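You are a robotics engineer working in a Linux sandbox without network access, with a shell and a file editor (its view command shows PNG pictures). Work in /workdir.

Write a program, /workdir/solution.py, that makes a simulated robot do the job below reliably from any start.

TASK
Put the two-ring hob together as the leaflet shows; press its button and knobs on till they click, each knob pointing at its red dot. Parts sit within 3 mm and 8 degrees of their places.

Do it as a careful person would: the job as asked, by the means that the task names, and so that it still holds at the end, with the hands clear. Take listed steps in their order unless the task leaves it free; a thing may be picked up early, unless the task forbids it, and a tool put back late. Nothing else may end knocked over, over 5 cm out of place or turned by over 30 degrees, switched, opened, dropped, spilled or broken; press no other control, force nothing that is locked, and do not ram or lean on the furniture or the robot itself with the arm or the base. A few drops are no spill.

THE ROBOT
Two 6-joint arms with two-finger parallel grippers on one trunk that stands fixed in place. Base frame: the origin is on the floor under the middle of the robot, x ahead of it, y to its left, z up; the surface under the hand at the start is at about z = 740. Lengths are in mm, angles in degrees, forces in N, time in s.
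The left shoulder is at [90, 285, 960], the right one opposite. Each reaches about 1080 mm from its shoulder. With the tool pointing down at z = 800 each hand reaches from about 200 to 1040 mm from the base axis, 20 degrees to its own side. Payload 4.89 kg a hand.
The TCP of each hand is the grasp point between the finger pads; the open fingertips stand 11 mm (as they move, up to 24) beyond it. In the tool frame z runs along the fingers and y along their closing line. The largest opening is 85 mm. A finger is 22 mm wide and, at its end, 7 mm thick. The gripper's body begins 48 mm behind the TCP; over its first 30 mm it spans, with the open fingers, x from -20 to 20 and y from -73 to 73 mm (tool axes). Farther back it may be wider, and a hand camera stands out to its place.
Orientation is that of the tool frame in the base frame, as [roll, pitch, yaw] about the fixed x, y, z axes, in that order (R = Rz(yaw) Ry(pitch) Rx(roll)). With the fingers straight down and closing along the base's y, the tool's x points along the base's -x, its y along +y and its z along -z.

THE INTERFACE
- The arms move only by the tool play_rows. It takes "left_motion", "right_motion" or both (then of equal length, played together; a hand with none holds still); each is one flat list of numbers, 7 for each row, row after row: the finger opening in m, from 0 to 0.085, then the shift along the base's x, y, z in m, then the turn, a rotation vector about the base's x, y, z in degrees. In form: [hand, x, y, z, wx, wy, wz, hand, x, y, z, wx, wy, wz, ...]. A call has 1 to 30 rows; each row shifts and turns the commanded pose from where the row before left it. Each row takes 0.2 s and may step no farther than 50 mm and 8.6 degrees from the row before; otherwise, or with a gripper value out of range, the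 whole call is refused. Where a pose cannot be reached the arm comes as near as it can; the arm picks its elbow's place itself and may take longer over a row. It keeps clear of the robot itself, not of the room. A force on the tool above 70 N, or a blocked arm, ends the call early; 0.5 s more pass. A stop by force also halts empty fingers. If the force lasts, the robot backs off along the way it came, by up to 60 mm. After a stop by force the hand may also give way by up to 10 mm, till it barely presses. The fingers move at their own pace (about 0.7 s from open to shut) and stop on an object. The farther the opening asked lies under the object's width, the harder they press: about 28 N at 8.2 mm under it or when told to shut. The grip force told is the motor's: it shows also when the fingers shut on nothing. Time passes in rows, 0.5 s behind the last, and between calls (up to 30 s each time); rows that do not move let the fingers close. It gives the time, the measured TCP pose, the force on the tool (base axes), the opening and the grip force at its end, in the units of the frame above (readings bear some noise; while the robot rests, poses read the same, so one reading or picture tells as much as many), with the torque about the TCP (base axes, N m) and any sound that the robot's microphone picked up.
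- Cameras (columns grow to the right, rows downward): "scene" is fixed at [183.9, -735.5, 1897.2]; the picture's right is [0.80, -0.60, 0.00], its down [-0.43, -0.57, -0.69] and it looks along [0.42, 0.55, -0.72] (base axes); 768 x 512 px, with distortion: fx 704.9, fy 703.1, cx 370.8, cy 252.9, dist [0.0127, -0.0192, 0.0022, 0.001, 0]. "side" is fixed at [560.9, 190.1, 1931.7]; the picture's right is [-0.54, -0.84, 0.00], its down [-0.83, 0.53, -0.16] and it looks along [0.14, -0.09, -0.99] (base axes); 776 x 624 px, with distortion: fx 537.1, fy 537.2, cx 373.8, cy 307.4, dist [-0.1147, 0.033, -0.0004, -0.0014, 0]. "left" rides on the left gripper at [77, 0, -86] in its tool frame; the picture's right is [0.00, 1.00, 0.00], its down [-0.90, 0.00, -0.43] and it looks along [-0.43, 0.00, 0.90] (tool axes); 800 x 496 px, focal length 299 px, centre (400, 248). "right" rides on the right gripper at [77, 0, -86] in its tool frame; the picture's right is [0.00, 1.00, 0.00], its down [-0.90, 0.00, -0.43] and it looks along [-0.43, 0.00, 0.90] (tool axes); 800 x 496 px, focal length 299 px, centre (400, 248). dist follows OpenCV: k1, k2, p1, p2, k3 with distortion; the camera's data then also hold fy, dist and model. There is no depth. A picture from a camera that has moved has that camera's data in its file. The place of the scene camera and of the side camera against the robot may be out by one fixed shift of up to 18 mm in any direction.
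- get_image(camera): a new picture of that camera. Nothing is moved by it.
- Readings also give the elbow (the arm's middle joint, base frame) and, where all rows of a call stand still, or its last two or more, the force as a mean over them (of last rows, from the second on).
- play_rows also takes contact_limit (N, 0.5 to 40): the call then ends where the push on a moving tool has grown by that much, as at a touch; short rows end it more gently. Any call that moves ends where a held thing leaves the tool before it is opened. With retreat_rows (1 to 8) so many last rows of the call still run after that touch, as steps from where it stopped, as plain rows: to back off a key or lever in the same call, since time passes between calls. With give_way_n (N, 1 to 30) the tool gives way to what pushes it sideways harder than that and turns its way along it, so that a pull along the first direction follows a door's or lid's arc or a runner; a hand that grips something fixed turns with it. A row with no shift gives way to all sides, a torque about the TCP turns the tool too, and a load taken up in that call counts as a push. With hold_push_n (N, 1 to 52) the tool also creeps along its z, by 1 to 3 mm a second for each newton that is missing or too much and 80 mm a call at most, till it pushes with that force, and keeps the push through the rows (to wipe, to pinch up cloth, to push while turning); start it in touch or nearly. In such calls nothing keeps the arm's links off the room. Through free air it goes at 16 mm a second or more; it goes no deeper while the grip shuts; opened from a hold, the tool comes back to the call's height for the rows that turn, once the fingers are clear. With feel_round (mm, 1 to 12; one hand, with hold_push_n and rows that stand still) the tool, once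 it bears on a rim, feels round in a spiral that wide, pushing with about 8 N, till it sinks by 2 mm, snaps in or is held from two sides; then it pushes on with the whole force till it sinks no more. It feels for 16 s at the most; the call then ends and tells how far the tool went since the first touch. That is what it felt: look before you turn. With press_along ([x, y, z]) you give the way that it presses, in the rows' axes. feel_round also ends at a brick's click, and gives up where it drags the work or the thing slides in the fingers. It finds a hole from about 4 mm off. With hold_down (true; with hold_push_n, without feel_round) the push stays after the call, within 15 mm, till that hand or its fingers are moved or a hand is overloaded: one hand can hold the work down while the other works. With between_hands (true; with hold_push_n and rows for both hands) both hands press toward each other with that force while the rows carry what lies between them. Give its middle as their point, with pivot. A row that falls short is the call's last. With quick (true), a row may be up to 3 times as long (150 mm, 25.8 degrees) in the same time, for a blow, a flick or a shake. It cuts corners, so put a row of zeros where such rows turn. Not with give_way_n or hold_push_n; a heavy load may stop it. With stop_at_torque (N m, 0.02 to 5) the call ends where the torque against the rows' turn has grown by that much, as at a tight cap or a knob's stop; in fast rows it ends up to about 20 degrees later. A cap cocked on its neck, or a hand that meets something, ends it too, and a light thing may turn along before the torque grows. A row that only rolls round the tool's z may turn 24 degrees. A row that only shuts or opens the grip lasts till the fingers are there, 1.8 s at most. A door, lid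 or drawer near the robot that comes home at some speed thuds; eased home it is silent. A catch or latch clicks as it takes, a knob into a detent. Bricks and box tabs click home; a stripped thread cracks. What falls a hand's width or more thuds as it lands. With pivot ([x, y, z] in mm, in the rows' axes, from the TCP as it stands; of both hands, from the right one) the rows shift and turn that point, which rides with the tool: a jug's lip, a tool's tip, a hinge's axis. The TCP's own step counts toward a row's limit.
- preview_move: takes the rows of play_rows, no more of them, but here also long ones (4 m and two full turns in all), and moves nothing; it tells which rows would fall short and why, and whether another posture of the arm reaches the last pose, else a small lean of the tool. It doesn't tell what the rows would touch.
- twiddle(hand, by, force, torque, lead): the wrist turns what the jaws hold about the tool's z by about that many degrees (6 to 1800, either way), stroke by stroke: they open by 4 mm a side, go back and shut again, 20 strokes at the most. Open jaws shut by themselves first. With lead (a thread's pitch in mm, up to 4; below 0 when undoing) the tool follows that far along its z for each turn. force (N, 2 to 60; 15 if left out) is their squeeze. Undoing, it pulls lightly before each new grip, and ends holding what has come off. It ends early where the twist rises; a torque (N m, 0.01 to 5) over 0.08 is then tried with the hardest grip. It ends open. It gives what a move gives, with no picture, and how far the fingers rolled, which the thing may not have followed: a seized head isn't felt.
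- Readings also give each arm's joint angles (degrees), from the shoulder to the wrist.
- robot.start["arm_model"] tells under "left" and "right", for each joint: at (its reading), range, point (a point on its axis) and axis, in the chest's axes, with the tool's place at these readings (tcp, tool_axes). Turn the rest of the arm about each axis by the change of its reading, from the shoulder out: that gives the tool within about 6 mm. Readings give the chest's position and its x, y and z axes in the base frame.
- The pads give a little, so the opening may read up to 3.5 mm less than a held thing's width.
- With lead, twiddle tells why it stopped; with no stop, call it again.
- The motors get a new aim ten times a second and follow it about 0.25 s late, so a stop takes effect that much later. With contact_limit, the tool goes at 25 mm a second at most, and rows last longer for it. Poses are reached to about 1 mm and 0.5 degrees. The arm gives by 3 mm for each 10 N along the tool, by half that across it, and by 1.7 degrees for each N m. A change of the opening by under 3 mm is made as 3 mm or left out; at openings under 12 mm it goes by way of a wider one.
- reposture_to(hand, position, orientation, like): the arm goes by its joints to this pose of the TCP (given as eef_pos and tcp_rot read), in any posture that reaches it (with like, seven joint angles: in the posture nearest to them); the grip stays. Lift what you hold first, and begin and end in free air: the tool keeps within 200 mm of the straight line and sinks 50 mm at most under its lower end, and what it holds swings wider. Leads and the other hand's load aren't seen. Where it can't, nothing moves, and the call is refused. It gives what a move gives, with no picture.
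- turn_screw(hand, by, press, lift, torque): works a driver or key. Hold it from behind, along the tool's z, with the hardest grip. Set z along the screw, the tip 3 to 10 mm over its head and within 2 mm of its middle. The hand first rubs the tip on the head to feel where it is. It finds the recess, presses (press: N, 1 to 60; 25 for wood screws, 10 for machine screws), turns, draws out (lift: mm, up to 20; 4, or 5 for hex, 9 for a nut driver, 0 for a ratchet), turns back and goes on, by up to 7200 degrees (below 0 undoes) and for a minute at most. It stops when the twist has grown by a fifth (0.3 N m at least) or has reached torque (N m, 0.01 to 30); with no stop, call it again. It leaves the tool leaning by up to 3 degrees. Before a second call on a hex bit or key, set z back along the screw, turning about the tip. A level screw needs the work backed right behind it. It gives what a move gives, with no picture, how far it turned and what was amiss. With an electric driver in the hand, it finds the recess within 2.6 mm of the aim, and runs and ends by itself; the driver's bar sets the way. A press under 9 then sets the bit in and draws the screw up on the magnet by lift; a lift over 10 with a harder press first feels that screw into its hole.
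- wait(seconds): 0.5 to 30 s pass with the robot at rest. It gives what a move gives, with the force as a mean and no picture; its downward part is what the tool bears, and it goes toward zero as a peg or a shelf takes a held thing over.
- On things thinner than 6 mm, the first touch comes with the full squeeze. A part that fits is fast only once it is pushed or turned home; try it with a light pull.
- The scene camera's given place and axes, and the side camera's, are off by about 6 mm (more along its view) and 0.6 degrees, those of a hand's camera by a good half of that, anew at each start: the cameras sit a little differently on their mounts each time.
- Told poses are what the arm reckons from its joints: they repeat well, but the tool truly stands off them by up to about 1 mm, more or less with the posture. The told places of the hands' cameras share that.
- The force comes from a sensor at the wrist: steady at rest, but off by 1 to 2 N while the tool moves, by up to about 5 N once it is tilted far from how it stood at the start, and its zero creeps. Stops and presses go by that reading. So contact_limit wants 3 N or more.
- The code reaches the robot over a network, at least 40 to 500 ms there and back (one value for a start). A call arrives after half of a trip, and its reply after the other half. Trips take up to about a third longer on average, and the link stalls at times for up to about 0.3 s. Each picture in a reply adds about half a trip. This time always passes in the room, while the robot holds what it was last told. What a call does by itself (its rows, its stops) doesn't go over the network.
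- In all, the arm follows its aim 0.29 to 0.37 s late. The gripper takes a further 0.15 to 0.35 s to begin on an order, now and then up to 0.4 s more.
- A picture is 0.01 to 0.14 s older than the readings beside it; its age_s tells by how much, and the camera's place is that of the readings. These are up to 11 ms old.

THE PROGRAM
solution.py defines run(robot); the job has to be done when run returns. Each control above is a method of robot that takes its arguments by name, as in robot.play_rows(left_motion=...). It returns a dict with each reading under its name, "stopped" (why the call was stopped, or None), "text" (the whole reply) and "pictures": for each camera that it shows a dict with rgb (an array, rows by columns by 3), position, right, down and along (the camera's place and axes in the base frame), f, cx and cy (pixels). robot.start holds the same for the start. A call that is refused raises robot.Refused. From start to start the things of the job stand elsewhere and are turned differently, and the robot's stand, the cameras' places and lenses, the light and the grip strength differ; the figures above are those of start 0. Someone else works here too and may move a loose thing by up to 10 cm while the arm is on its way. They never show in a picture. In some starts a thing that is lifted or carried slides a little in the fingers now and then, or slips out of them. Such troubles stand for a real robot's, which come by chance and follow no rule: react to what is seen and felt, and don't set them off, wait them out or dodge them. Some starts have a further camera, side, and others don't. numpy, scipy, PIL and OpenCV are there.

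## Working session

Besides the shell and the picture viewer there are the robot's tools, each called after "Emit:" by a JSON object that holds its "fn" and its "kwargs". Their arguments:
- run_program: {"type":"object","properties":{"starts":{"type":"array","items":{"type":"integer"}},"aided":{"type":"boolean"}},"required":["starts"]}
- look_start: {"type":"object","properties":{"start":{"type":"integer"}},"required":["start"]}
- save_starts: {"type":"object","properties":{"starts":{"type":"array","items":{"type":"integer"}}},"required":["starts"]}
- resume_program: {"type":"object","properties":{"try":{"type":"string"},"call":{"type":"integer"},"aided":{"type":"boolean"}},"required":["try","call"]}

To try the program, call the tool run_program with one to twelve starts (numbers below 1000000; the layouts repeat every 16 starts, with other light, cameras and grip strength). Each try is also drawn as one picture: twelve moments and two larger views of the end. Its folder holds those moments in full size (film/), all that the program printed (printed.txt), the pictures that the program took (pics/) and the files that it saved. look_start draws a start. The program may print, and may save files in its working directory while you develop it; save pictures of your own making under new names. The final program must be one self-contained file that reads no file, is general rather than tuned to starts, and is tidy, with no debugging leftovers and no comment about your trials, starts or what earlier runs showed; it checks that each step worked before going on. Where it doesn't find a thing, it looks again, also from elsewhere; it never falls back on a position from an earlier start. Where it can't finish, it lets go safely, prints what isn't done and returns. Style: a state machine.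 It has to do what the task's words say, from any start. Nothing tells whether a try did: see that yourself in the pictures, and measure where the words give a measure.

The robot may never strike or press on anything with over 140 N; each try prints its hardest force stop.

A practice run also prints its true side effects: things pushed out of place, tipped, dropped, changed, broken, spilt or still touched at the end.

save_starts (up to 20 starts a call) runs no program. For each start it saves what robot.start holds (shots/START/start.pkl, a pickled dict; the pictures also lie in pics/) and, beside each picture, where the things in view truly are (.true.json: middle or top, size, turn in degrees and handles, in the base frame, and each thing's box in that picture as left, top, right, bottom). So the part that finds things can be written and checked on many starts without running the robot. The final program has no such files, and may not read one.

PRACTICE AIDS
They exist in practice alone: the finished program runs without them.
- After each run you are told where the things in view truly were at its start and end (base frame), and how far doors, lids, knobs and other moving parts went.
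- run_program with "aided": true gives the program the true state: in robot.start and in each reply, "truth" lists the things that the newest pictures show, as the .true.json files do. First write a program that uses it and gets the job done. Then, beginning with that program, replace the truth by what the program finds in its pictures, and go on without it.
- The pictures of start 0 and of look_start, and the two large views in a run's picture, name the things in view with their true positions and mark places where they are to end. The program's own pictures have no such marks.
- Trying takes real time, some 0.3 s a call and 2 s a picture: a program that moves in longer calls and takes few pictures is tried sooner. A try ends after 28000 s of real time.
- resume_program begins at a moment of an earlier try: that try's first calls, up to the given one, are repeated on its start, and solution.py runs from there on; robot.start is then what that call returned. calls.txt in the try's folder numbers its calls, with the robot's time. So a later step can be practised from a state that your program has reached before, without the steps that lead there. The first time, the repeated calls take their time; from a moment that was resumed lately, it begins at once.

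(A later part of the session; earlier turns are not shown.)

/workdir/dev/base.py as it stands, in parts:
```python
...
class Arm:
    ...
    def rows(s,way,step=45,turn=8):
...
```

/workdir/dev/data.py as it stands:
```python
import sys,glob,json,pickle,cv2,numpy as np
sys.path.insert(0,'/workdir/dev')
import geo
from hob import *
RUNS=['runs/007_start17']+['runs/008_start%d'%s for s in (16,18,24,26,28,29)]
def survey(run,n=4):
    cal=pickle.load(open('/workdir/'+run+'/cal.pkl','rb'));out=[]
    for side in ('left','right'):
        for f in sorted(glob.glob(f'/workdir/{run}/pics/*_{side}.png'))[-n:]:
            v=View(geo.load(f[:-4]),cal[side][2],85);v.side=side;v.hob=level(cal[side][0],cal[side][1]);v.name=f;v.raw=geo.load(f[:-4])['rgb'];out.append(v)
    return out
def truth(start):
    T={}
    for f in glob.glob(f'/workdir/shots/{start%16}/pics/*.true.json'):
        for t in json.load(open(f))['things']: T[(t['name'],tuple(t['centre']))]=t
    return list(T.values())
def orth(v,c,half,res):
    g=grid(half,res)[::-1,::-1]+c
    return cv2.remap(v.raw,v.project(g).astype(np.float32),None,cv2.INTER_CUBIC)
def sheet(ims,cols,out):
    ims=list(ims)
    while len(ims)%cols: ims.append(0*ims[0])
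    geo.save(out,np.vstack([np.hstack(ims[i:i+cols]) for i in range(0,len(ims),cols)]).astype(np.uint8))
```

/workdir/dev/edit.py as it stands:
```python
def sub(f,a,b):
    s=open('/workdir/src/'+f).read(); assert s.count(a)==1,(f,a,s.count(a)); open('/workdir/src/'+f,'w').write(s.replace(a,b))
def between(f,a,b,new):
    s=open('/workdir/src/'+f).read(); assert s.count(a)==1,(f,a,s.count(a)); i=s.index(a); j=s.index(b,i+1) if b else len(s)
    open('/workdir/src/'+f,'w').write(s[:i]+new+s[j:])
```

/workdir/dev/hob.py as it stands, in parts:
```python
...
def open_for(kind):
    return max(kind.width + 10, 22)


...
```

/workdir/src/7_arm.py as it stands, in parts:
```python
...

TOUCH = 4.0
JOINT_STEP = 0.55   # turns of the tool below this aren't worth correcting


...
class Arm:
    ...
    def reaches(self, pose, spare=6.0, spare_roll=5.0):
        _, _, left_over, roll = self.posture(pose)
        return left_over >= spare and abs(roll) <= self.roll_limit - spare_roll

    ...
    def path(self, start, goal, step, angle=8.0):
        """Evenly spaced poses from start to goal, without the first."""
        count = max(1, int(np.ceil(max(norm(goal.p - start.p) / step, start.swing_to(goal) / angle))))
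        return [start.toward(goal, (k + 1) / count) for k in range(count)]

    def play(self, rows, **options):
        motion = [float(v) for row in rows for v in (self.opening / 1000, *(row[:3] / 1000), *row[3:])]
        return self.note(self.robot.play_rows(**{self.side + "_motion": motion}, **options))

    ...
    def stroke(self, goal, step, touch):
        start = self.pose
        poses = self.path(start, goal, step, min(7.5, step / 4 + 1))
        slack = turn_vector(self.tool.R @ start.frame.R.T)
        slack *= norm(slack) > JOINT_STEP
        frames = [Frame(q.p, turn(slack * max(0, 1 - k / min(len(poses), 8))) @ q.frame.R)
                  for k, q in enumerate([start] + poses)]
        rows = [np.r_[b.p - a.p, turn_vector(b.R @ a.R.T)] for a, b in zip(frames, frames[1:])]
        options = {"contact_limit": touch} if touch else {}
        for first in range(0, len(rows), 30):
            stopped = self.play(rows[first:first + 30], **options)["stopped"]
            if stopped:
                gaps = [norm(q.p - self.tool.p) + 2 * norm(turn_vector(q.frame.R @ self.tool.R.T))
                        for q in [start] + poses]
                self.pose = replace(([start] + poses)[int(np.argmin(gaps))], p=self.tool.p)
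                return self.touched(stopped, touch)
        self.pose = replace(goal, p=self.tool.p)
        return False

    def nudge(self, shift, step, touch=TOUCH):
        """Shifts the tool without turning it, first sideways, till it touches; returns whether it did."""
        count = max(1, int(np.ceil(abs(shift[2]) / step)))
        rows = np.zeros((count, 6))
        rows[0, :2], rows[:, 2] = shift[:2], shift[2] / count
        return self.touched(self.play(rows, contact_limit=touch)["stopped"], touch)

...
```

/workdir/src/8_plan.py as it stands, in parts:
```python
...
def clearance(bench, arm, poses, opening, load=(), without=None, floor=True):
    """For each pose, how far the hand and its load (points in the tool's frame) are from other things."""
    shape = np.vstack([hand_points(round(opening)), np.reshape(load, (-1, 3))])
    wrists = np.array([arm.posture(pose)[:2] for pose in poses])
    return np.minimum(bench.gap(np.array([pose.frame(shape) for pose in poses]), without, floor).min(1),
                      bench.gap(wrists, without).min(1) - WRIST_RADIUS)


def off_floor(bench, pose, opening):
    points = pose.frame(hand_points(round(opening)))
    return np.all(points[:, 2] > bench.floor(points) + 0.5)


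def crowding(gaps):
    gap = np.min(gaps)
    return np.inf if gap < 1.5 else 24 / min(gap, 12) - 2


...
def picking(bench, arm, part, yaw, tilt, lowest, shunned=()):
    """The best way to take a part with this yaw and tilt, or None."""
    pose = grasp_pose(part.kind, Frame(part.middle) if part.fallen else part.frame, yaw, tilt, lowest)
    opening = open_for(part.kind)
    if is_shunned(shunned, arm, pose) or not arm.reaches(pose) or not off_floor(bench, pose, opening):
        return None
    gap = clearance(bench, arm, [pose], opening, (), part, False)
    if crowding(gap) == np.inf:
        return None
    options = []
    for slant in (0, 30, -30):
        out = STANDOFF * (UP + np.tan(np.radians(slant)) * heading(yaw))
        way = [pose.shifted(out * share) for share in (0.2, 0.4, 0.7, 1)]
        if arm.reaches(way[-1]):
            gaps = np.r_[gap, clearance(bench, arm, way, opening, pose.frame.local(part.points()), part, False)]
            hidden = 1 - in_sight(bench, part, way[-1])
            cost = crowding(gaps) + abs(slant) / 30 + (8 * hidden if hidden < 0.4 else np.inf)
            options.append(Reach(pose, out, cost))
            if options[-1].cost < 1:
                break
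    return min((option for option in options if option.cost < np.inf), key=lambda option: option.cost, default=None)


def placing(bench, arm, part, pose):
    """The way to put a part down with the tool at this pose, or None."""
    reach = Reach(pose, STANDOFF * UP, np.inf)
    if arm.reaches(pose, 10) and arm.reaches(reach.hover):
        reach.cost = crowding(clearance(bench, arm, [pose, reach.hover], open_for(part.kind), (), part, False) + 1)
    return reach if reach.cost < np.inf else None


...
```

```bash
cd /workdir/dev; python3 log.py 023_start11 1086 1098 2>&1 | cut -c1-260; cat log.py
```

```text
1086 l 1 open 0 [0. 0. 0.] [0. 0. 0.] {} -> 1918.5 [479.0, -227.1, 766.6] [-179.9, 40.0, -150.3] F [0.7, -1.9, -1.6] w 18.8  
1087 l 6 open 0 [ 0.6  0.9 50.3] [0. 0. 0.] {} -> 1920.5 [479.7, -225.6, 816.9] [-179.9, 40.0, -150.2] F [0.9, -2.0, -2.3] w 18.8  
1088 l 1 open 0 [ 0.  0. 15.] [0. 0. 0.] {} -> 1921.6 [479.9, -225.6, 831.8] [-179.9, 39.9, -150.2] F [1.2, -1.5, -2.6] w 18.8  
1089 l 17 open 0 [ 66.9 214.    0.1] [-88.1  59.6  51.8] {} -> 1925.8 [545.9, -11.4, 832.6] [180.0, -70.1, -98.1] F [-1.6, 1.0, -0.3] w 18.8  
1090 l 1 open 0 [  0.9  -0.2 -22.8] [0. 0. 0.] {} -> 1926.8 [547.3, -10.8, 809.5] [179.9, -70.1, -98.0] F [-1.6, 1.2, 0.2] w 18.8  
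1091 l 10 open 0 [ -0.5  -0.8 -39.8] [0. 0. 0.] {'contact_limit': 4.0} -> 1928.1 [547.0, -11.8, 805.8] [-179.2, -70.0, -98.8] F [-1.4, 1.6, 0.0] w 18.8 stopped in row 4 (left hand): the force on the tool changed  
1093 l 17 open 0 [  0.   0. -64.] [0. 0. 0.] {'contact_limit': 4.0} -> 1929.3 [547.0, -11.8, 805.5] [-178.6, -69.8, -99.3] F [-2.3, 0.5, 1.3] w 18.8 stopped in row 3 (left hand): the force on the tool changed  
1094 l 1 open 30 [0. 0. 0.] [0. 0. 0.] {} -> 1930.9 [545.5, -12.4, 806.3] [-178.8, -69.9, -99.0] F [-6.7, -0.2, 3.9] w 29.3  
1095 l 1 open 30 [ 1.5  0.6 -0.5] [0. 0. 0.] {} -> 1931.9 [546.0, -12.4, 806.4] [-178.6, -69.9, -99.0] F [-9.1, -0.8, 4.6] w 28.8  
1096 l 2 open 30 [ 0.  0. 25.] [-0.   0.5 -0.5] {} -> 1933.1 [547.4, -11.3, 829.5] [178.8, -69.9, -97.2] F [-1.3, 1.2, -0.8] w 29.5  
1097 l 3 open 85 [  0.    0.  104.9] [0. 0. 0.] {} -> 1935.2 [547.7, -11.6, 934.7] [179.1, -70.1, -97.7] F [-1.3, 1.2, -0.8] w 85.3  
1098 l 9 open 85 [-38.1  41.1  -0.3] [49.8 10.7 40.5] {} -> 1937.8 [510.2, 30.3, 935.3] [179.5, -18.3, -57.5] F [0.6, -1.0, -0.5] w 85.3  
import pickle,sys,numpy as np
def load(run):
    f=open(f'/workdir/runs/{run}/log.pkl','rb');out=[]
    while True:
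        try: out.append(pickle.load(f))
        except EOFError: return out
if __name__=='__main__':
    np.set_printoptions(precision=1,suppress=True,linewidth=200)
    for n,name,k,r in load(sys.argv[1]):
        if int(sys.argv[2])<=n<=int(sys.argv[3]):
            if name=='get_image': print(n,name,k);continue
            s='left' if 'left_motion' in k else 'right';m=np.array(k[s+'_motion']).reshape(-1,7)
            print(n,s[0],len(m),'open %.0f'%(m[-1,0]*1000),m[:,1:4].sum(0)*1000,m[:,4:].sum(0),{a:b for a,b in k.items() if 'motion' not in a},'->',r['clock'],r[s+'_eef_pos'],r[s+'_tcp_rot'],'F',r[s+'_contact_force'],'w',r[s+'_gripper_width'],(r['stopped'] or '')[:60],r.get('heard',''))
            if len(sys.argv)>4: print('     ',r['text'].split('\nclock')[0][:400])
```

```bash
cd /workdir/dev; python3 log.py 023_start11 1091 1094 x | cut -c1-700; cat replay.py | head -60; sed -n 1,150p ../src/1_geometry.py
```

```text
1091 l 10 open 0 [ -0.5  -0.8 -39.8] [0. 0. 0.] {'contact_limit': 4.0} -> 1928.1 [547.0, -11.8, 805.8] [-179.2, -70.0, -98.8] F [-1.4, 1.6, 0.0] w 18.8 stopped in row 4 (left hand): the force on the tool changed  
      clock: 1928.1
left_eef_pos: [547.0, -11.8, 805.8]
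left_tcp_rot: [-179.2, -70.0, -98.8]
left_contact_force: [-1.4, 1.6, 0.0]
left_wrist_torque: [-0.11, 0.0, 0.19]
left_gripper_width: 18.8
left_grip_force: 34.0
left_joint angles: [7.9, 45.8, 0.0, 113.8, 159.4, 20.0, 89.6]
left_elbow: [361.0, 370.9, 1256.0]
right_eef_pos: [479.9, -520.3, 1060.3]
right_tcp_rot: [-179.6, 0.2, 119.9]
right_contact_force
1093 l 17 open 0 [  0.   0. -64.] [0. 0. 0.] {'contact_limit': 4.0} -> 1929.3 [547.0, -11.8, 805.5] [-178.6, -69.8, -99.3] F [-2.3, 0.5, 1.3] w 18.8 stopped in row 3 (left hand): the force on the tool changed  
      clock: 1929.3
left_eef_pos: [547.0, -11.8, 805.5]
left_tcp_rot: [-178.6, -69.8, -99.3]
left_contact_force: [-2.3, 0.5, 1.3]
left_wrist_torque: [-0.09, -0.08, 0.13]
left_gripper_width: 18.8
left_grip_force: 33.7
left_joint angles: [7.9, 45.8, 0.0, 113.8, 159.8, 20.2, 89.7]
left_elbow: [361.0, 370.9, 1256.0]
right_eef_pos: [479.8, -520.3, 1060.3]
right_tcp_rot: [-179.6, 0.2, 119.9]
right_contact_for
1094 l 1 open 30 [0. 0. 0.] [0. 0. 0.] {} -> 1930.9 [545.5, -12.4, 806.3] [-178.8, -69.9, -99.0] F [-6.7, -0.2, 3.9] w 29.3  
      clock: 1930.9
left_eef_pos: [545.5, -12.4, 806.3]
left_tcp_rot: [-178.8, -69.9, -99.0]
left_contact_force: [-6.7, -0.2, 3.9]
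left_mean force: [-5.07, 0.15, 2.8]
left_wrist_torque: [0.02, -0.26, 0.25]
left_gripper_width: 29.3
left_grip_force: 0.1
left_joint angles: [7.9, 45.8, 0.0, 114.0, 160.4, 20.1, 90.2]
left_elbow: [361.0, 370.9, 1256.0]
right_eef_pos: [479.7, -520.3, 1060.4]
right_tcp_rot: [-1
"""replay(run, stop): re-runs the run's own solution.py on its logged replies; returns (module, assembly) at call number stop."""
import importlib.util,os,sys,pickle,tempfile,numpy as np
sys.path.insert(0,'/workdir/dev')
import geo,log,glob
class Stop(BaseException): pass
class Fake:
    class Refused(Exception): pass
    def __init__(s,run,stop):
        s.L=log.load(run);s.k=0;s.stop=stop;s.pk=0
        s.fs=[f for f in sorted(glob.glob(f'/workdir/runs/{run}/pics/*.png'),key=lambda f:int(f.split('/')[-1].split('_')[0])) if '/000_' not in f]
        cal=pickle.load(open(f'/workdir/runs/{run}/cal.pkl','rb'))
        s.start=cal['start'] if 'start' in cal else pickle.load(open(f'/workdir/shots/{run.split("start")[1]}/start.pkl','rb'))
    def __getattr__(s,name):
        def call(**k):
            if s.k>=min(s.stop,len(s.L)): raise Stop
            n,nm,kw,r=s.L[s.k];s.k+=1
            assert nm==name,(n,nm,name)
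            r=dict(r)
            if name=='get_image': r['pictures']={k['camera']:geo.load(s.fs[s.pk][:-4])};s.pk+=1
            return r
        return call
def load(run,source=None):
    spec=importlib.util.spec_from_file_location('sol',source or f'/workdir/runs/{run}/solution.py');m=importlib.util.module_from_spec(spec);sys.modules['sol']=m;spec.loader.exec_module(m);return m
def replay(run,stop,m=None):
    m=m or load(run);cwd=os.getcwd();os.chdir(tempfile.mkdtemp())
    fake=Fake(run,stop);cls=getattr(m,'Dropper',None) or getattr(m,'Flipper',None) or m.Assembly
    a=cls(m.Logged(fake))
    if hasattr(m,'SEED'): a.rng=np.random.default_rng(int(abs(fake.start["left_eef_pos"][0]) * 10) + m.SEED)
    try: a.run()
    except Stop: pass
    os.chdir(cwd);return m,a
"""Assembles the two-ring hob as its leaflet shows.

Lengths are in mm, angles in degrees, forces in N. Everything is found with the
hand cameras, which are first calibrated on the holes in the hob's plate.
"""
import contextlib
import copy
import functools
import itertools
from dataclasses import dataclass, field, replace

import cv2
import numpy as np
from scipy.optimize import least_squares
from scipy.spatial.transform import Rotation

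UP = np.array([0.0, 0.0, 1.0])


# ---------------------------------------------------------------- geometry

def vec(*values):
    return np.array(values, float)


def norm(v):
    return np.linalg.norm(v, axis=-1)


def unit(v):
    return v / np.maximum(norm(v), 1e-9)[..., None]


def wrap(angle, period=360):
    return (angle + period / 2) % period - period / 2


def bearing(v):
    return np.degrees(np.arctan2(v[..., 1], v[..., 0]))


def heading(angle):
    a = np.radians(angle)
    return np.stack([np.cos(a), np.sin(a), 0 * a], -1)


def turn(rotation_vector):
    return cv2.Rodrigues(np.radians(np.asarray(rotation_vector, float)))[0]


def turn_vector(matrix):
    return Rotation.from_matrix(matrix).as_rotvec(degrees=True)


def leaning(axis):
    """The rotation vector that takes the vertical to this axis."""
    return unit(np.cross(UP, axis)) * np.degrees(np.arccos(np.clip(axis[2], -1, 1)))


def circle(radius, z=0.0, count=24):
    return radius * heading(np.arange(count) * 360 / count) + z * UP


def corners(box):
    return np.array(list(itertools.product(*zip(*box))), float)


def box_gap(points, low, high):
    """The distance of points from a box, below zero inside it."""
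    beyond = np.maximum(low - points, points - high)
    return norm(np.maximum(beyond, 0)) + np.minimum(beyond.max(-1), 0)


def ring_gap(points, outer, high, inner=-999, low=0):
    """The distance of points from an upright ring or cylinder."""
    return box_gap(np.stack([norm(points[..., :2]), points[..., 2]], -1), vec(inner, low), vec(outer, high))


@dataclass
class Frame:
    """A rigid placement: origin p and axes R."""
    p: np.ndarray
    R: np.ndarray = field(default_factory=lambda: np.eye(3))

    def __call__(self, points):
        return np.asarray(points, float) @ self.R.T + self.p

    def local(self, points):
        return (np.asarray(points, float) - self.p) @ self.R

    def __matmul__(self, other):
        return Frame(self(other.p), self.R @ other.R)

    def inverse(self):
        return Frame(-self.p @ self.R, self.R.T)

    def shifted(self, shift):
        return Frame(self.p + shift, self.R)

    @property
    def yaw(self):
        return float(bearing(self.R[:, 0]))

    @property
    def lean(self):
        return leaning(self.R[:, 2])

    @property
    def tilt(self):
        return float(np.degrees(np.arccos(np.clip(self.R[2, 2], -1, 1))))


def level(p, yaw=0.0):
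    return Frame(np.asarray(p, float), turn(yaw * UP))


@dataclass
class Pose:
    """A tool pose. yaw is the bearing of the camera's side, counted on through
    whole turns; tilt swings the fingers that way; lean is a small extra turn."""
    p: np.ndarray
    yaw: float
    tilt: float = 0.0
    lean: np.ndarray = field(default_factory=lambda: np.zeros(3))

    @property
    def frame(self):
        down = np.diag([1.0, -1.0, -1.0])
        return Frame(self.p, turn(self.lean) @ turn(self.yaw * UP) @ turn([0, -self.tilt, 0]) @ down)

    @staticmethod
    def of(frame, near_yaw):
        yaw = near_yaw + wrap(bearing(frame.R[:, 1]) + 90 - near_yaw)
        pose = Pose(frame.p, yaw, np.degrees(np.arctan2(frame.R[2, 0], -frame.R[2, 2])))
        return replace(pose, lean=turn_vector(frame.R @ pose.frame.R.T))

    def shifted(self, shift):
        return replace(self, p=self.p + shift)

    def at_height(self, z):
        return self.shifted((z - self.p[2]) * UP)

    def swing_to(self, other):
        return norm(vec(other.yaw - self.yaw, other.tilt - self.tilt)) + norm(other.lean - self.lean)

    def toward(self, other, share):
        ends = zip((self.p, self.yaw, self.tilt, self.lean), (other.p, other.yaw, other.tilt, other.lean))
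        return Pose(*(a + (b - a) * share for a, b in ends))
```

```bash
cd /workdir; cat src/2_hob.py src/3_gripper.py
```

```text
# ---------------------------------------------------------------- the hob and its parts
# Hob frame: origin on the plate midway between the burner posts, x to the back, y to the left.

TABLE_ABOUT = 740.0
TABLE_FRONT = -290
PLATE_HEIGHT = 70.0
POST_Y = 96.0
STEM_X, STEM_Y = -104.0, 72.0
LEG_RADIUS = 66.0
HOLES = np.array([vec(0, s * POST_Y, 0) + LEG_RADIUS * heading(a) for s in (1, -1) for a in (45, 135, 225, 315)])
DOTS = np.array([[-78.0, STEM_Y, 0.2], [-78.0, -STEM_Y, 0.2]])
MARKS = np.vstack([HOLES, DOTS])
MARK_RADII = [4.65] * len(HOLES) + [2.55] * len(DOTS)
BODY = (vec(-133, -190, -PLATE_HEIGHT), vec(81, 190, 0))
GAS_INLET = (vec(84, -150, -50), vec(106, -110, -20))
STAND_BOARD = (vec(112, -224.5, -20), vec(400, 224.5, -10))
STAND_LEGS = (vec(120, -216, -PLATE_HEIGHT), vec(400, 216, -20))
LEAFLET_FOOT, LEAFLET_HALF_WIDTH, LEAFLET_TOP, LEAFLET_LEAN = vec(124, 0, -5), 210.0, 262.0, 28.0
OTHER_WORK = ((vec(85, 535, -PLATE_HEIGHT), vec(500, 999, LEAFLET_TOP)),
              (vec(-300, 660, -PLATE_HEIGHT), vec(500, 999, 150)))


@dataclass(frozen=True, eq=False)
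class Kind:
    """A kind of part. Its own frame has the origin under its middle, as it stands on the table."""
    name: str
    finish: str
    radius: float
    height: float
    width: float    # across the faces that the fingers hold
    band: tuple     # the heights between which those faces lie
    rims: tuple     # the round walls that show best from above, as (radius, top, foot); a bore's radius is negative
    face: tuple     # radius and height of a circle that shows its finish
    section: tuple  # the corners (radius, height) of its round body, cut through
    period: int = 0  # the turn after which it looks the same, if it isn't round

    @property
    def waist(self):
        """The height of the middle of its widest round wall."""
        return np.mean([z for radius, z in self.section if radius == max(self.section)[0]])


def burner(name, r):
    return Kind(name, "steel", r, 26.5, 2 * r, (14, 26), ((r - 0.15, 26.2, 26.2), (5 - r, 26.25, 26.25)),
                (r - 2.7, 26.5), ((r / 2 - 6.8, 0), (r / 2 - 4, 0), (r / 2 - 4, 14.6), (r, 14.6), (r, 26.3),
                                  (r - 5, 26.3), (r - 5, 18.5), (r / 2 - 6.8, 18.5)))


def flame_ring(name, r):
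    return Kind(name, "brass", r, 14, 2 * r, (4.5, 14), ((r - 0.5, 14, 14), (10.2 - r, 14, 14)), (r - 5, 14),
                ((r - 10.2, 0), (r - 5, 0), (r - 5, 4.5), (r - 0.5, 4.5), (r - 0.5, 14), (r - 10.2, 14)))


def cap(name, r):
    return Kind(name, "black", r, 14, 2 * r, (4.5, 11.5), ((r - 0.2, 11.8, 4.6),), (0.61 * r, 13),
                ((0, 0), (r - 12, 0), (r - 12, 4.6), (r - 0.2, 4.6), (r - 0.2, 11.8), (0, 14)))


LARGE_BURNER, SMALL_BURNER = burner("large burner", 29), burner("small burner", 23)
LARGE_RING, SMALL_RING = flame_ring("large flame ring", 28), flame_ring("small flame ring", 22)
LARGE_CAP, SMALL_CAP = cap("large cap", 29), cap("small cap", 23)
DISH = Kind("drip dish", "steel", 58, 15.4, 44, (2.5, 15.4),
            ((58, 9.5, 9.5), (-47.4, 1.5, 1.5), (22, 15.3, 15.3), (-18.3, 15.4, 15.4)), (38, 2),
            ((18.3, 0), (47.4, 0), (58, 9.5), (47.4, 1.5), (22, 1.5), (22, 15.3), (18.3, 15.4)))
SUPPORT = Kind("pan support", "black", 70, 70, 7, (54, 70), ((69.3, 30, 21.5), (-62.2, 30, 21.5)), (66, 30),
               ((62.2, 21.5), (69.3, 21.5), (69.3, 30), (62.2, 30)), 90)
COLLAR = Kind("knob collar", "steel", 20, 9, 40, (0, 9), ((19.75, 8.9, 8.9), (-11.35, 9, 9)), (15.5, 9),
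              ((11.35, 0), (19.75, 0), (19.75, 9), (11.35, 9)))
KNOB = Kind("knob", "black", 17, 28, 34, (2, 14), ((16.95, 14, 0.2),), (12, 14.5),
            ((3.5, 0), (17, 0), (17, 14), (0, 14), (0, 12), (3.5, 12)), 360)
BUTTON = Kind("button", "red", 10, 16, 20, (2, 15), ((9.8, 14, 0.2),), (5, 16),
              ((4, 0), (9.8, 0), (9.8, 14), (0, 16), (0, 10), (4, 10)))
KINDS = (DISH, LARGE_BURNER, SMALL_BURNER, LARGE_RING, SMALL_RING, LARGE_CAP, SMALL_CAP,
         SUPPORT, COLLAR, KNOB, BUTTON)

BAR = (vec(30.2, -3.5, 61), vec(70, 3.5, 70))
LEG = (vec(62, -3.5, 9), vec(70, 3.5, 70))
QUARTERS = (0, 90, 180, 270)
BAR_GRIP = 44.0
FIN = (vec(-16.5, -4.4, 14), vec(16.5, 4.4, 28))
POINTER = (vec(2.5, -1.45, 27.9), vec(15.6, 1.45, 28))


@dataclass(frozen=True, eq=False)
class Slot:
    """Where a part belongs, in the hob's frame."""
    name: str
    kind: Kind
    seat: Frame
    entry: float        # how far above its seat the part first meets what it fits on
    on: "Slot" = None   # the loosely seated part that it fits into
    clicks: bool = False


def leaflet_order():
    sides = (("left", 1), ("right", -1))

    def pair(kind, x, y, z, entry, yaw=0, clicks=False):
        return [Slot(f"{side} {kind.name}", kind, level((x, sign * y, z), yaw), entry, clicks=clicks)
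                for side, sign in sides]

    def stack(kinds, z, entry, below=(None, None)):
        return [Slot(kind.name, kind, level((0, sign * POST_Y, z)), entry, under)
                for kind, under, (_, sign) in zip(kinds, below, sides)]

    burners = stack((LARGE_BURNER, SMALL_BURNER), 3.9, 14.6)
    rings = stack((LARGE_RING, SMALL_RING), 26.5, 4.5, burners)
    caps = stack((LARGE_CAP, SMALL_CAP), 35.1, 5, rings)
    return (pair(DISH, 0, POST_Y, 0, 18.5) + burners + rings + caps + pair(SUPPORT, 0, POST_Y, -8.5, 8.5, yaw=45)
            + pair(COLLAR, STEM_X, STEM_Y, 0, 7) + pair(KNOB, STEM_X, STEM_Y, 9, 13, clicks=True)
            + [Slot("igniter button", BUTTON, level((STEM_X, 0, 2)), 10, clicks=True)])


SLOTS = leaflet_order()


# ---------------------------------------------------------------- the gripper's shape

FULL_OPENING = 85.0
PAD_HALF_WIDTH = 11.0
CAMERA_IN_TOOL = vec(77, 0, -86)


def tip_reach(opening):
    """How far the fingertips stand beyond the TCP."""
    return float(np.interp(opening, [8, 20, 34, 46, 58, 70, 85], [24.4, 24.3, 23.4, 21.7, 19.4, 16.4, 10.9]))


def gripper_pieces(opening):
    """Convex pieces of the gripper, each as (outline in the tool's y and z, half its thickness in x)."""
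    y, z = opening / 2, tip_reach(opening)
    crank = (np.interp(opening, [0, 85], [61, 68]), np.interp(opening, [0, 85], [-62, -88]))
    finger = [([(y, z), (y + 7, z), (y + 7, z - 38), (y, z - 38)], PAD_HALF_WIDTH),
              ([(y + 7, z - 12), (y + 14, z - 34), (y + 2, z - 40)], 8.0),
              ([(y + 14, z - 34), (y + 32, z - 49), crank, (30, -84), (y + 2, z - 42)], 14.0),
              ([(y + 1, z - 42), (y + 14, z - 46), (22, -80), (6, -76)], 20.0)]
    mirrored = [([(-a, b) for a, b in outline], half) for outline, half in finger]
    return finger + mirrored + [([(-40, -63), (40, -63), (42, -140), (-42, -140)], 34.0)]


@functools.lru_cache(None)
def hand_points(opening):
    """Points all over the gripper, its camera and the wrist's end, in the tool's frame."""
    points = [CAMERA_IN_TOOL + corners(((-14, -16, -30), (24, 16, 6)))]
    points += [circle(45, z, 12) for z in range(-240, -130, 25)]
    for outline, half in gripper_pieces(opening):
        for a, b in zip(outline, outline[1:] + outline[:1]):
            edge = np.linspace(a, b, int(norm(np.subtract(a, b)) / (4 + half / 4)) + 1, endpoint=False)
            points += [np.c_[np.full(len(edge), x), edge] for x in np.linspace(-half, half, int(half / 6) + 2)]
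    return np.vstack(points)


def grasp_pose(kind, frame, yaw, tilt, lowest):
    """The tool's pose with its pads on a part and their tips down to the part's height lowest."""
    contact = -PAD_HALF_WIDTH * np.clip(tilt / 60, -0.8, 0.8) * (kind is not SUPPORT)
    axes = Pose(np.zeros(3), yaw, tilt).frame
    reach = tip_reach(kind.width)
    p = -axes(vec(contact, 0, reach)) - BAR_GRIP * heading(yaw) * (kind is SUPPORT)
    p[2] = lowest - axes([(x, 0, reach) for x in (-PAD_HALF_WIDTH, PAD_HALF_WIDTH)])[:, 2].min()
    return Pose(frame.p + turn(frame.lean) @ p, yaw, tilt, frame.lean)


def open_for(kind):
    return max(kind.width + 10, 22)
```

```bash
cd /workdir; python3 - <<'E'
import sys; sys.path.insert(0,'dev')
from edit import sub
sub('8_plan.py','''    if arm.reaches(pose, 10) and arm.reaches(reach.hover):
        reach.cost = crowding(clearance(bench, arm, [pose, reach.hover], open_for(part.kind), (), part, False) + 1)''',
'''    opening = open_for(part.kind)
    if arm.reaches(pose, 10) and arm.reaches(reach.hover) and off_floor(bench, pose, opening):
        reach.cost = crowding(clearance(bench, arm, [pose, reach.hover], opening, (), part, False) + 1)''')
sub('7_arm.py','count = max(1, int(np.ceil(abs(shift[2]) / step)))','count = int(np.clip(np.ceil(abs(shift[2]) / step), 1, MOST_ROWS))')
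sub('7_arm.py','''        for first in range(0, len(rows), 30):
            stopped = self.play(rows[first:first + 30], **options)["stopped"]''','''        for first in range(0, len(rows), MOST_ROWS):
            stopped = self.play(rows[first:first + MOST_ROWS], **options)["stopped"]''')
sub('7_arm.py','TOUCH = 4.0\n','TOUCH = 4.0\nMOST_ROWS = 30\n')
E
./build.sh; cd dev; cat t32.py | head -50; ls
```

```text
from shots import *
import replay,time,hob as H
m,a=replay.replay('017_start5',54,H if False else None)
# rebuild with the current code
class R: start=pickle.load(open('/workdir/runs/017_start5/cal.pkl','rb'))['start']
arms=[Arm(R,'left'),Arm(R,'right')]
b=Bench(level(a.bench.hob.p,a.bench.hob.yaw))
rng=np.random.default_rng(0)
for kind,tilts in ((BUTTON,(180,90)),(KNOB,(180,135,90)),(SMALL_BURNER,(180,55)),(LARGE_BURNER,(180,55)),(LARGE_CAP,(180,90)),(SMALL_CAP,(180,)),(SMALL_RING,(180,90)),(COLLAR,(90,))):
  for t in tilts:
    out=[];t0=time.time()
    for spot in ((-200,0),(-165,100),(-50,-260),(100,330),(-60,0)):
        s=b.hob(vec(*spot,0));s[2]=b.floor(s)
        f=resting(kind,turn(rng.uniform(0,360)*UP)@turn([0,t,0]),s+1000*UP,s)
        p=Part(kind,f);b.loose=[p]
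        pl=righting_plan(b,arms,p,next(x for x in SLOTS if x.kind is kind),[])
        out.append('%3d>%3d left %3d fall %.0f'%(pl.pick.pose.tilt,pl.place.pose.tilt,pl.goal.tilt,Part(kind,pl.goal).points()[:,2].min()-b.table) if pl else '-'*22)
    print('%-16s %3d'%(kind.name,t),' | '.join(out),'%.1fs'%((time.time()-t0)/5))
__pycache__
base.py
cfg.py
collect.py
crop.py
data.py
dims.py
edit.py
exp_drop.py
exp_feel.py
exp_flip.py
geo.py
hob.py
kin.py
leaf.py
log.py
logged.py
m2.py
m3.py
meas.py
mont.py
replay.py
shots.py
sum.py
sum2.py
t1.py
t10.py
t11.py
t12.py
t13.py
t14.py
t15.py
t16.py
t17.py
t2.py
t20.py
t21.py
t3.py
t30.py
t31.py
t32.py
t33.py
t34.py
t35.py
t36.py
t37.py
t38.py
t4.py
t5.py
t6.py
t7.py
tidy.py
```

```bash
cd /workdir/dev; timeout 400 python3 t32.py; cat t4.py
```

```text
button           180 -40> 70 left  70 fall 5 | -40> 70 left  70 fall 5 | -40> 70 left  70 fall 5 | -40> 70 left  70 fall 5 | -40> 70 left  70 fall 5 0.8s
button            90 -10> 70 left  17 fall 5 |  60>-20 left   9 fall 0 |  60>-20 left  10 fall 0 |  50>-20 left  19 fall 0 |  40>-40 left  10 fall 5 0.4s
knob             180 -40> 70 left  70 fall 0 | -40> 70 left  70 fall 0 | -40> 70 left  70 fall -0 | -40> 70 left  70 fall 0 | -40> 70 left  70 fall 0 0.8s
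knob             135 -20> 70 left  46 fall -0 |  30> 70 left  95 fall 0 | -40> 70 left  25 fall 2 | -40> 70 left  25 fall 2 | -40> 70 left  25 fall 2 0.4s
knob              90 -10> 70 left   9 fall 5 |  20> 70 left  42 fall -0 |  60>-20 left  10 fall 0 |  40>-30 left  20 fall 0 |  60>-20 left  10 fall -0 0.4s
small burner     180 -40> 70 left  70 fall 0 | -40> 70 left  70 fall -0 | -40> 70 left  70 fall -0 | -40> 70 left  70 fall 0 | -40> 70 left  70 fall 0 1.0s
small burner      55  20>-30 left   4 fall 0 | -20> 30 left  12 fall -0 |  10>-40 left   4 fall 0 |  10>-40 left   5 fall 0 |  10>-40 left   5 fall 0 0.4s
large burner     180 -40> 70 left  70 fall 0 | -40> 70 left  70 fall 0 | -40> 70 left  70 fall 0 | -40> 70 left  70 fall 0 | -40> 70 left  70 fall 0 0.8s
large burner      55  10>-40 left   5 fall 0 | ---------------------- |  10>-40 left   5 fall 0 |  10>-40 left   5 fall 0 |  10>-40 left   5 fall 0 0.4s
large cap        180 -40> 70 left  70 fall 0 | -40> 70 left  70 fall 0 | -40> 70 left  70 fall -0 | -40> 70 left  70 fall 0 | -40> 70 left  70 fall 0 0.8s
large cap         90  10> 70 left  33 fall 0 | ---------------------- |  60>-20 left  10 fall 0 | -10> 70 left  10 fall 3 |  60>-20 left  10 fall 0 0.4s
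small cap        180 -40> 70 left  70 fall 0 | -40> 70 left  70 fall -0 | -40> 70 left  70 fall 0 | -40> 70 left  70 fall 0 | -40> 70 left  70 fall 0 1.0s
small flame ring 180 -40> 70 left  70 fall 0 | -40> 70 left  70 fall 0 | -40> 70 left  70 fall 0 | -40> 70 left  70 fall 0 | -40> 70 left  70 fall 0 1.0s
small flame ring  90  50>-30 left  10 fall 0 | ---------------------- |  50>-30 left  10 fall 0 |  50>-30 left  10 fall 0 |  50>-30 left  10 fall 0 0.4s
knob collar       90  60>-20 left  10 fall 1 |  10> 70 left  33 fall 0 |  10> 70 left  30 fall 0 | -10> 50 left  30 fall 1 |  60>-20 left  10 fall 1 0.4s
from data import *
import time,types
np.set_printoptions(precision=0,suppress=True,linewidth=200)
NAME={'large burner cap':'large cap','small burner cap':'small cap','gas knob':'knob','igniter button':'button'}
HOB={1:(921,5),12:(871,5),3:(871,5),15:(821,-45)}
def world(s):
    T=truth(s);h=[t['centre'][:2] for t in T if t['name']=='two-ring hob'];h=h[0] if h else HOB[s]
    b=Bench(level((h[0]+16.5,h[1],810)))
    for t in T:
        for k in KINDS:
            if NAME.get(t['name'],t['name'])==k.name: b.loose.append(Part(k,level((*t['centre'][:2],740),{SUPPORT:t['yaw']+45,KNOB:t['yaw']+90}.get(k,0))))
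    rb=types.SimpleNamespace(start=pickle.load(open(f'/workdir/shots/{s}/start.pkl','rb')))
    return b,[Arm(rb,'left'),Arm(rb,'right')]
def one(s):
    b,arms=world(s);t0=time.time();out=[]
    for slot in SLOTS:
        for n in range(3):
            p=plan_for(b,arms,max((q for q in b.loose if q.kind is slot.kind),key=lambda q:q.frame.p[1]),slot,[],n<2)
            if p is None: out.append(slot.name+' NONE');break
            a=p.arm;a.opening=a.width=open_for(slot.kind)
            r1=route(b,a,p.pick.hover);a.pose=p.pick.hover;a.opening=0;a.width=slot.kind.width
            r2=route(b,a,p.place.hover,p.pick.pose.frame.local(p.part.points()),p.part);a.pose=p.place.pose.shifted(50*UP)
            if p.cost>6 or not p.slot or r1 is None or r2 is None or abs(p.pick.pose.tilt)>28: out.append('%s %s%s t%d c%.1f(%.1f,%.1f)%s%s'%(slot.name,a.side[0],'' if p.slot else ' STAGE',p.pick.pose.tilt,p.cost,p.pick.cost,p.place.cost,'' if r1 else ' NOROUTE1','' if r2 else ' NOROUTE2'))
            if p.slot: b.loose.remove(p.part);b.fitted[slot]=slot.seat;break
            p.part.frame=level(p.goal.p,p.part.frame.yaw+p.place.pose.yaw-p.pick.pose.yaw)
    return '%d %.0fs '%(s,time.time()-t0)+' | '.join(out)
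if __name__=='__main__':
    from multiprocessing import Pool
    for r in Pool(2).imap(one,[int(a) for a in sys.argv[1:]] or range(16)): print(r,flush=True)
```

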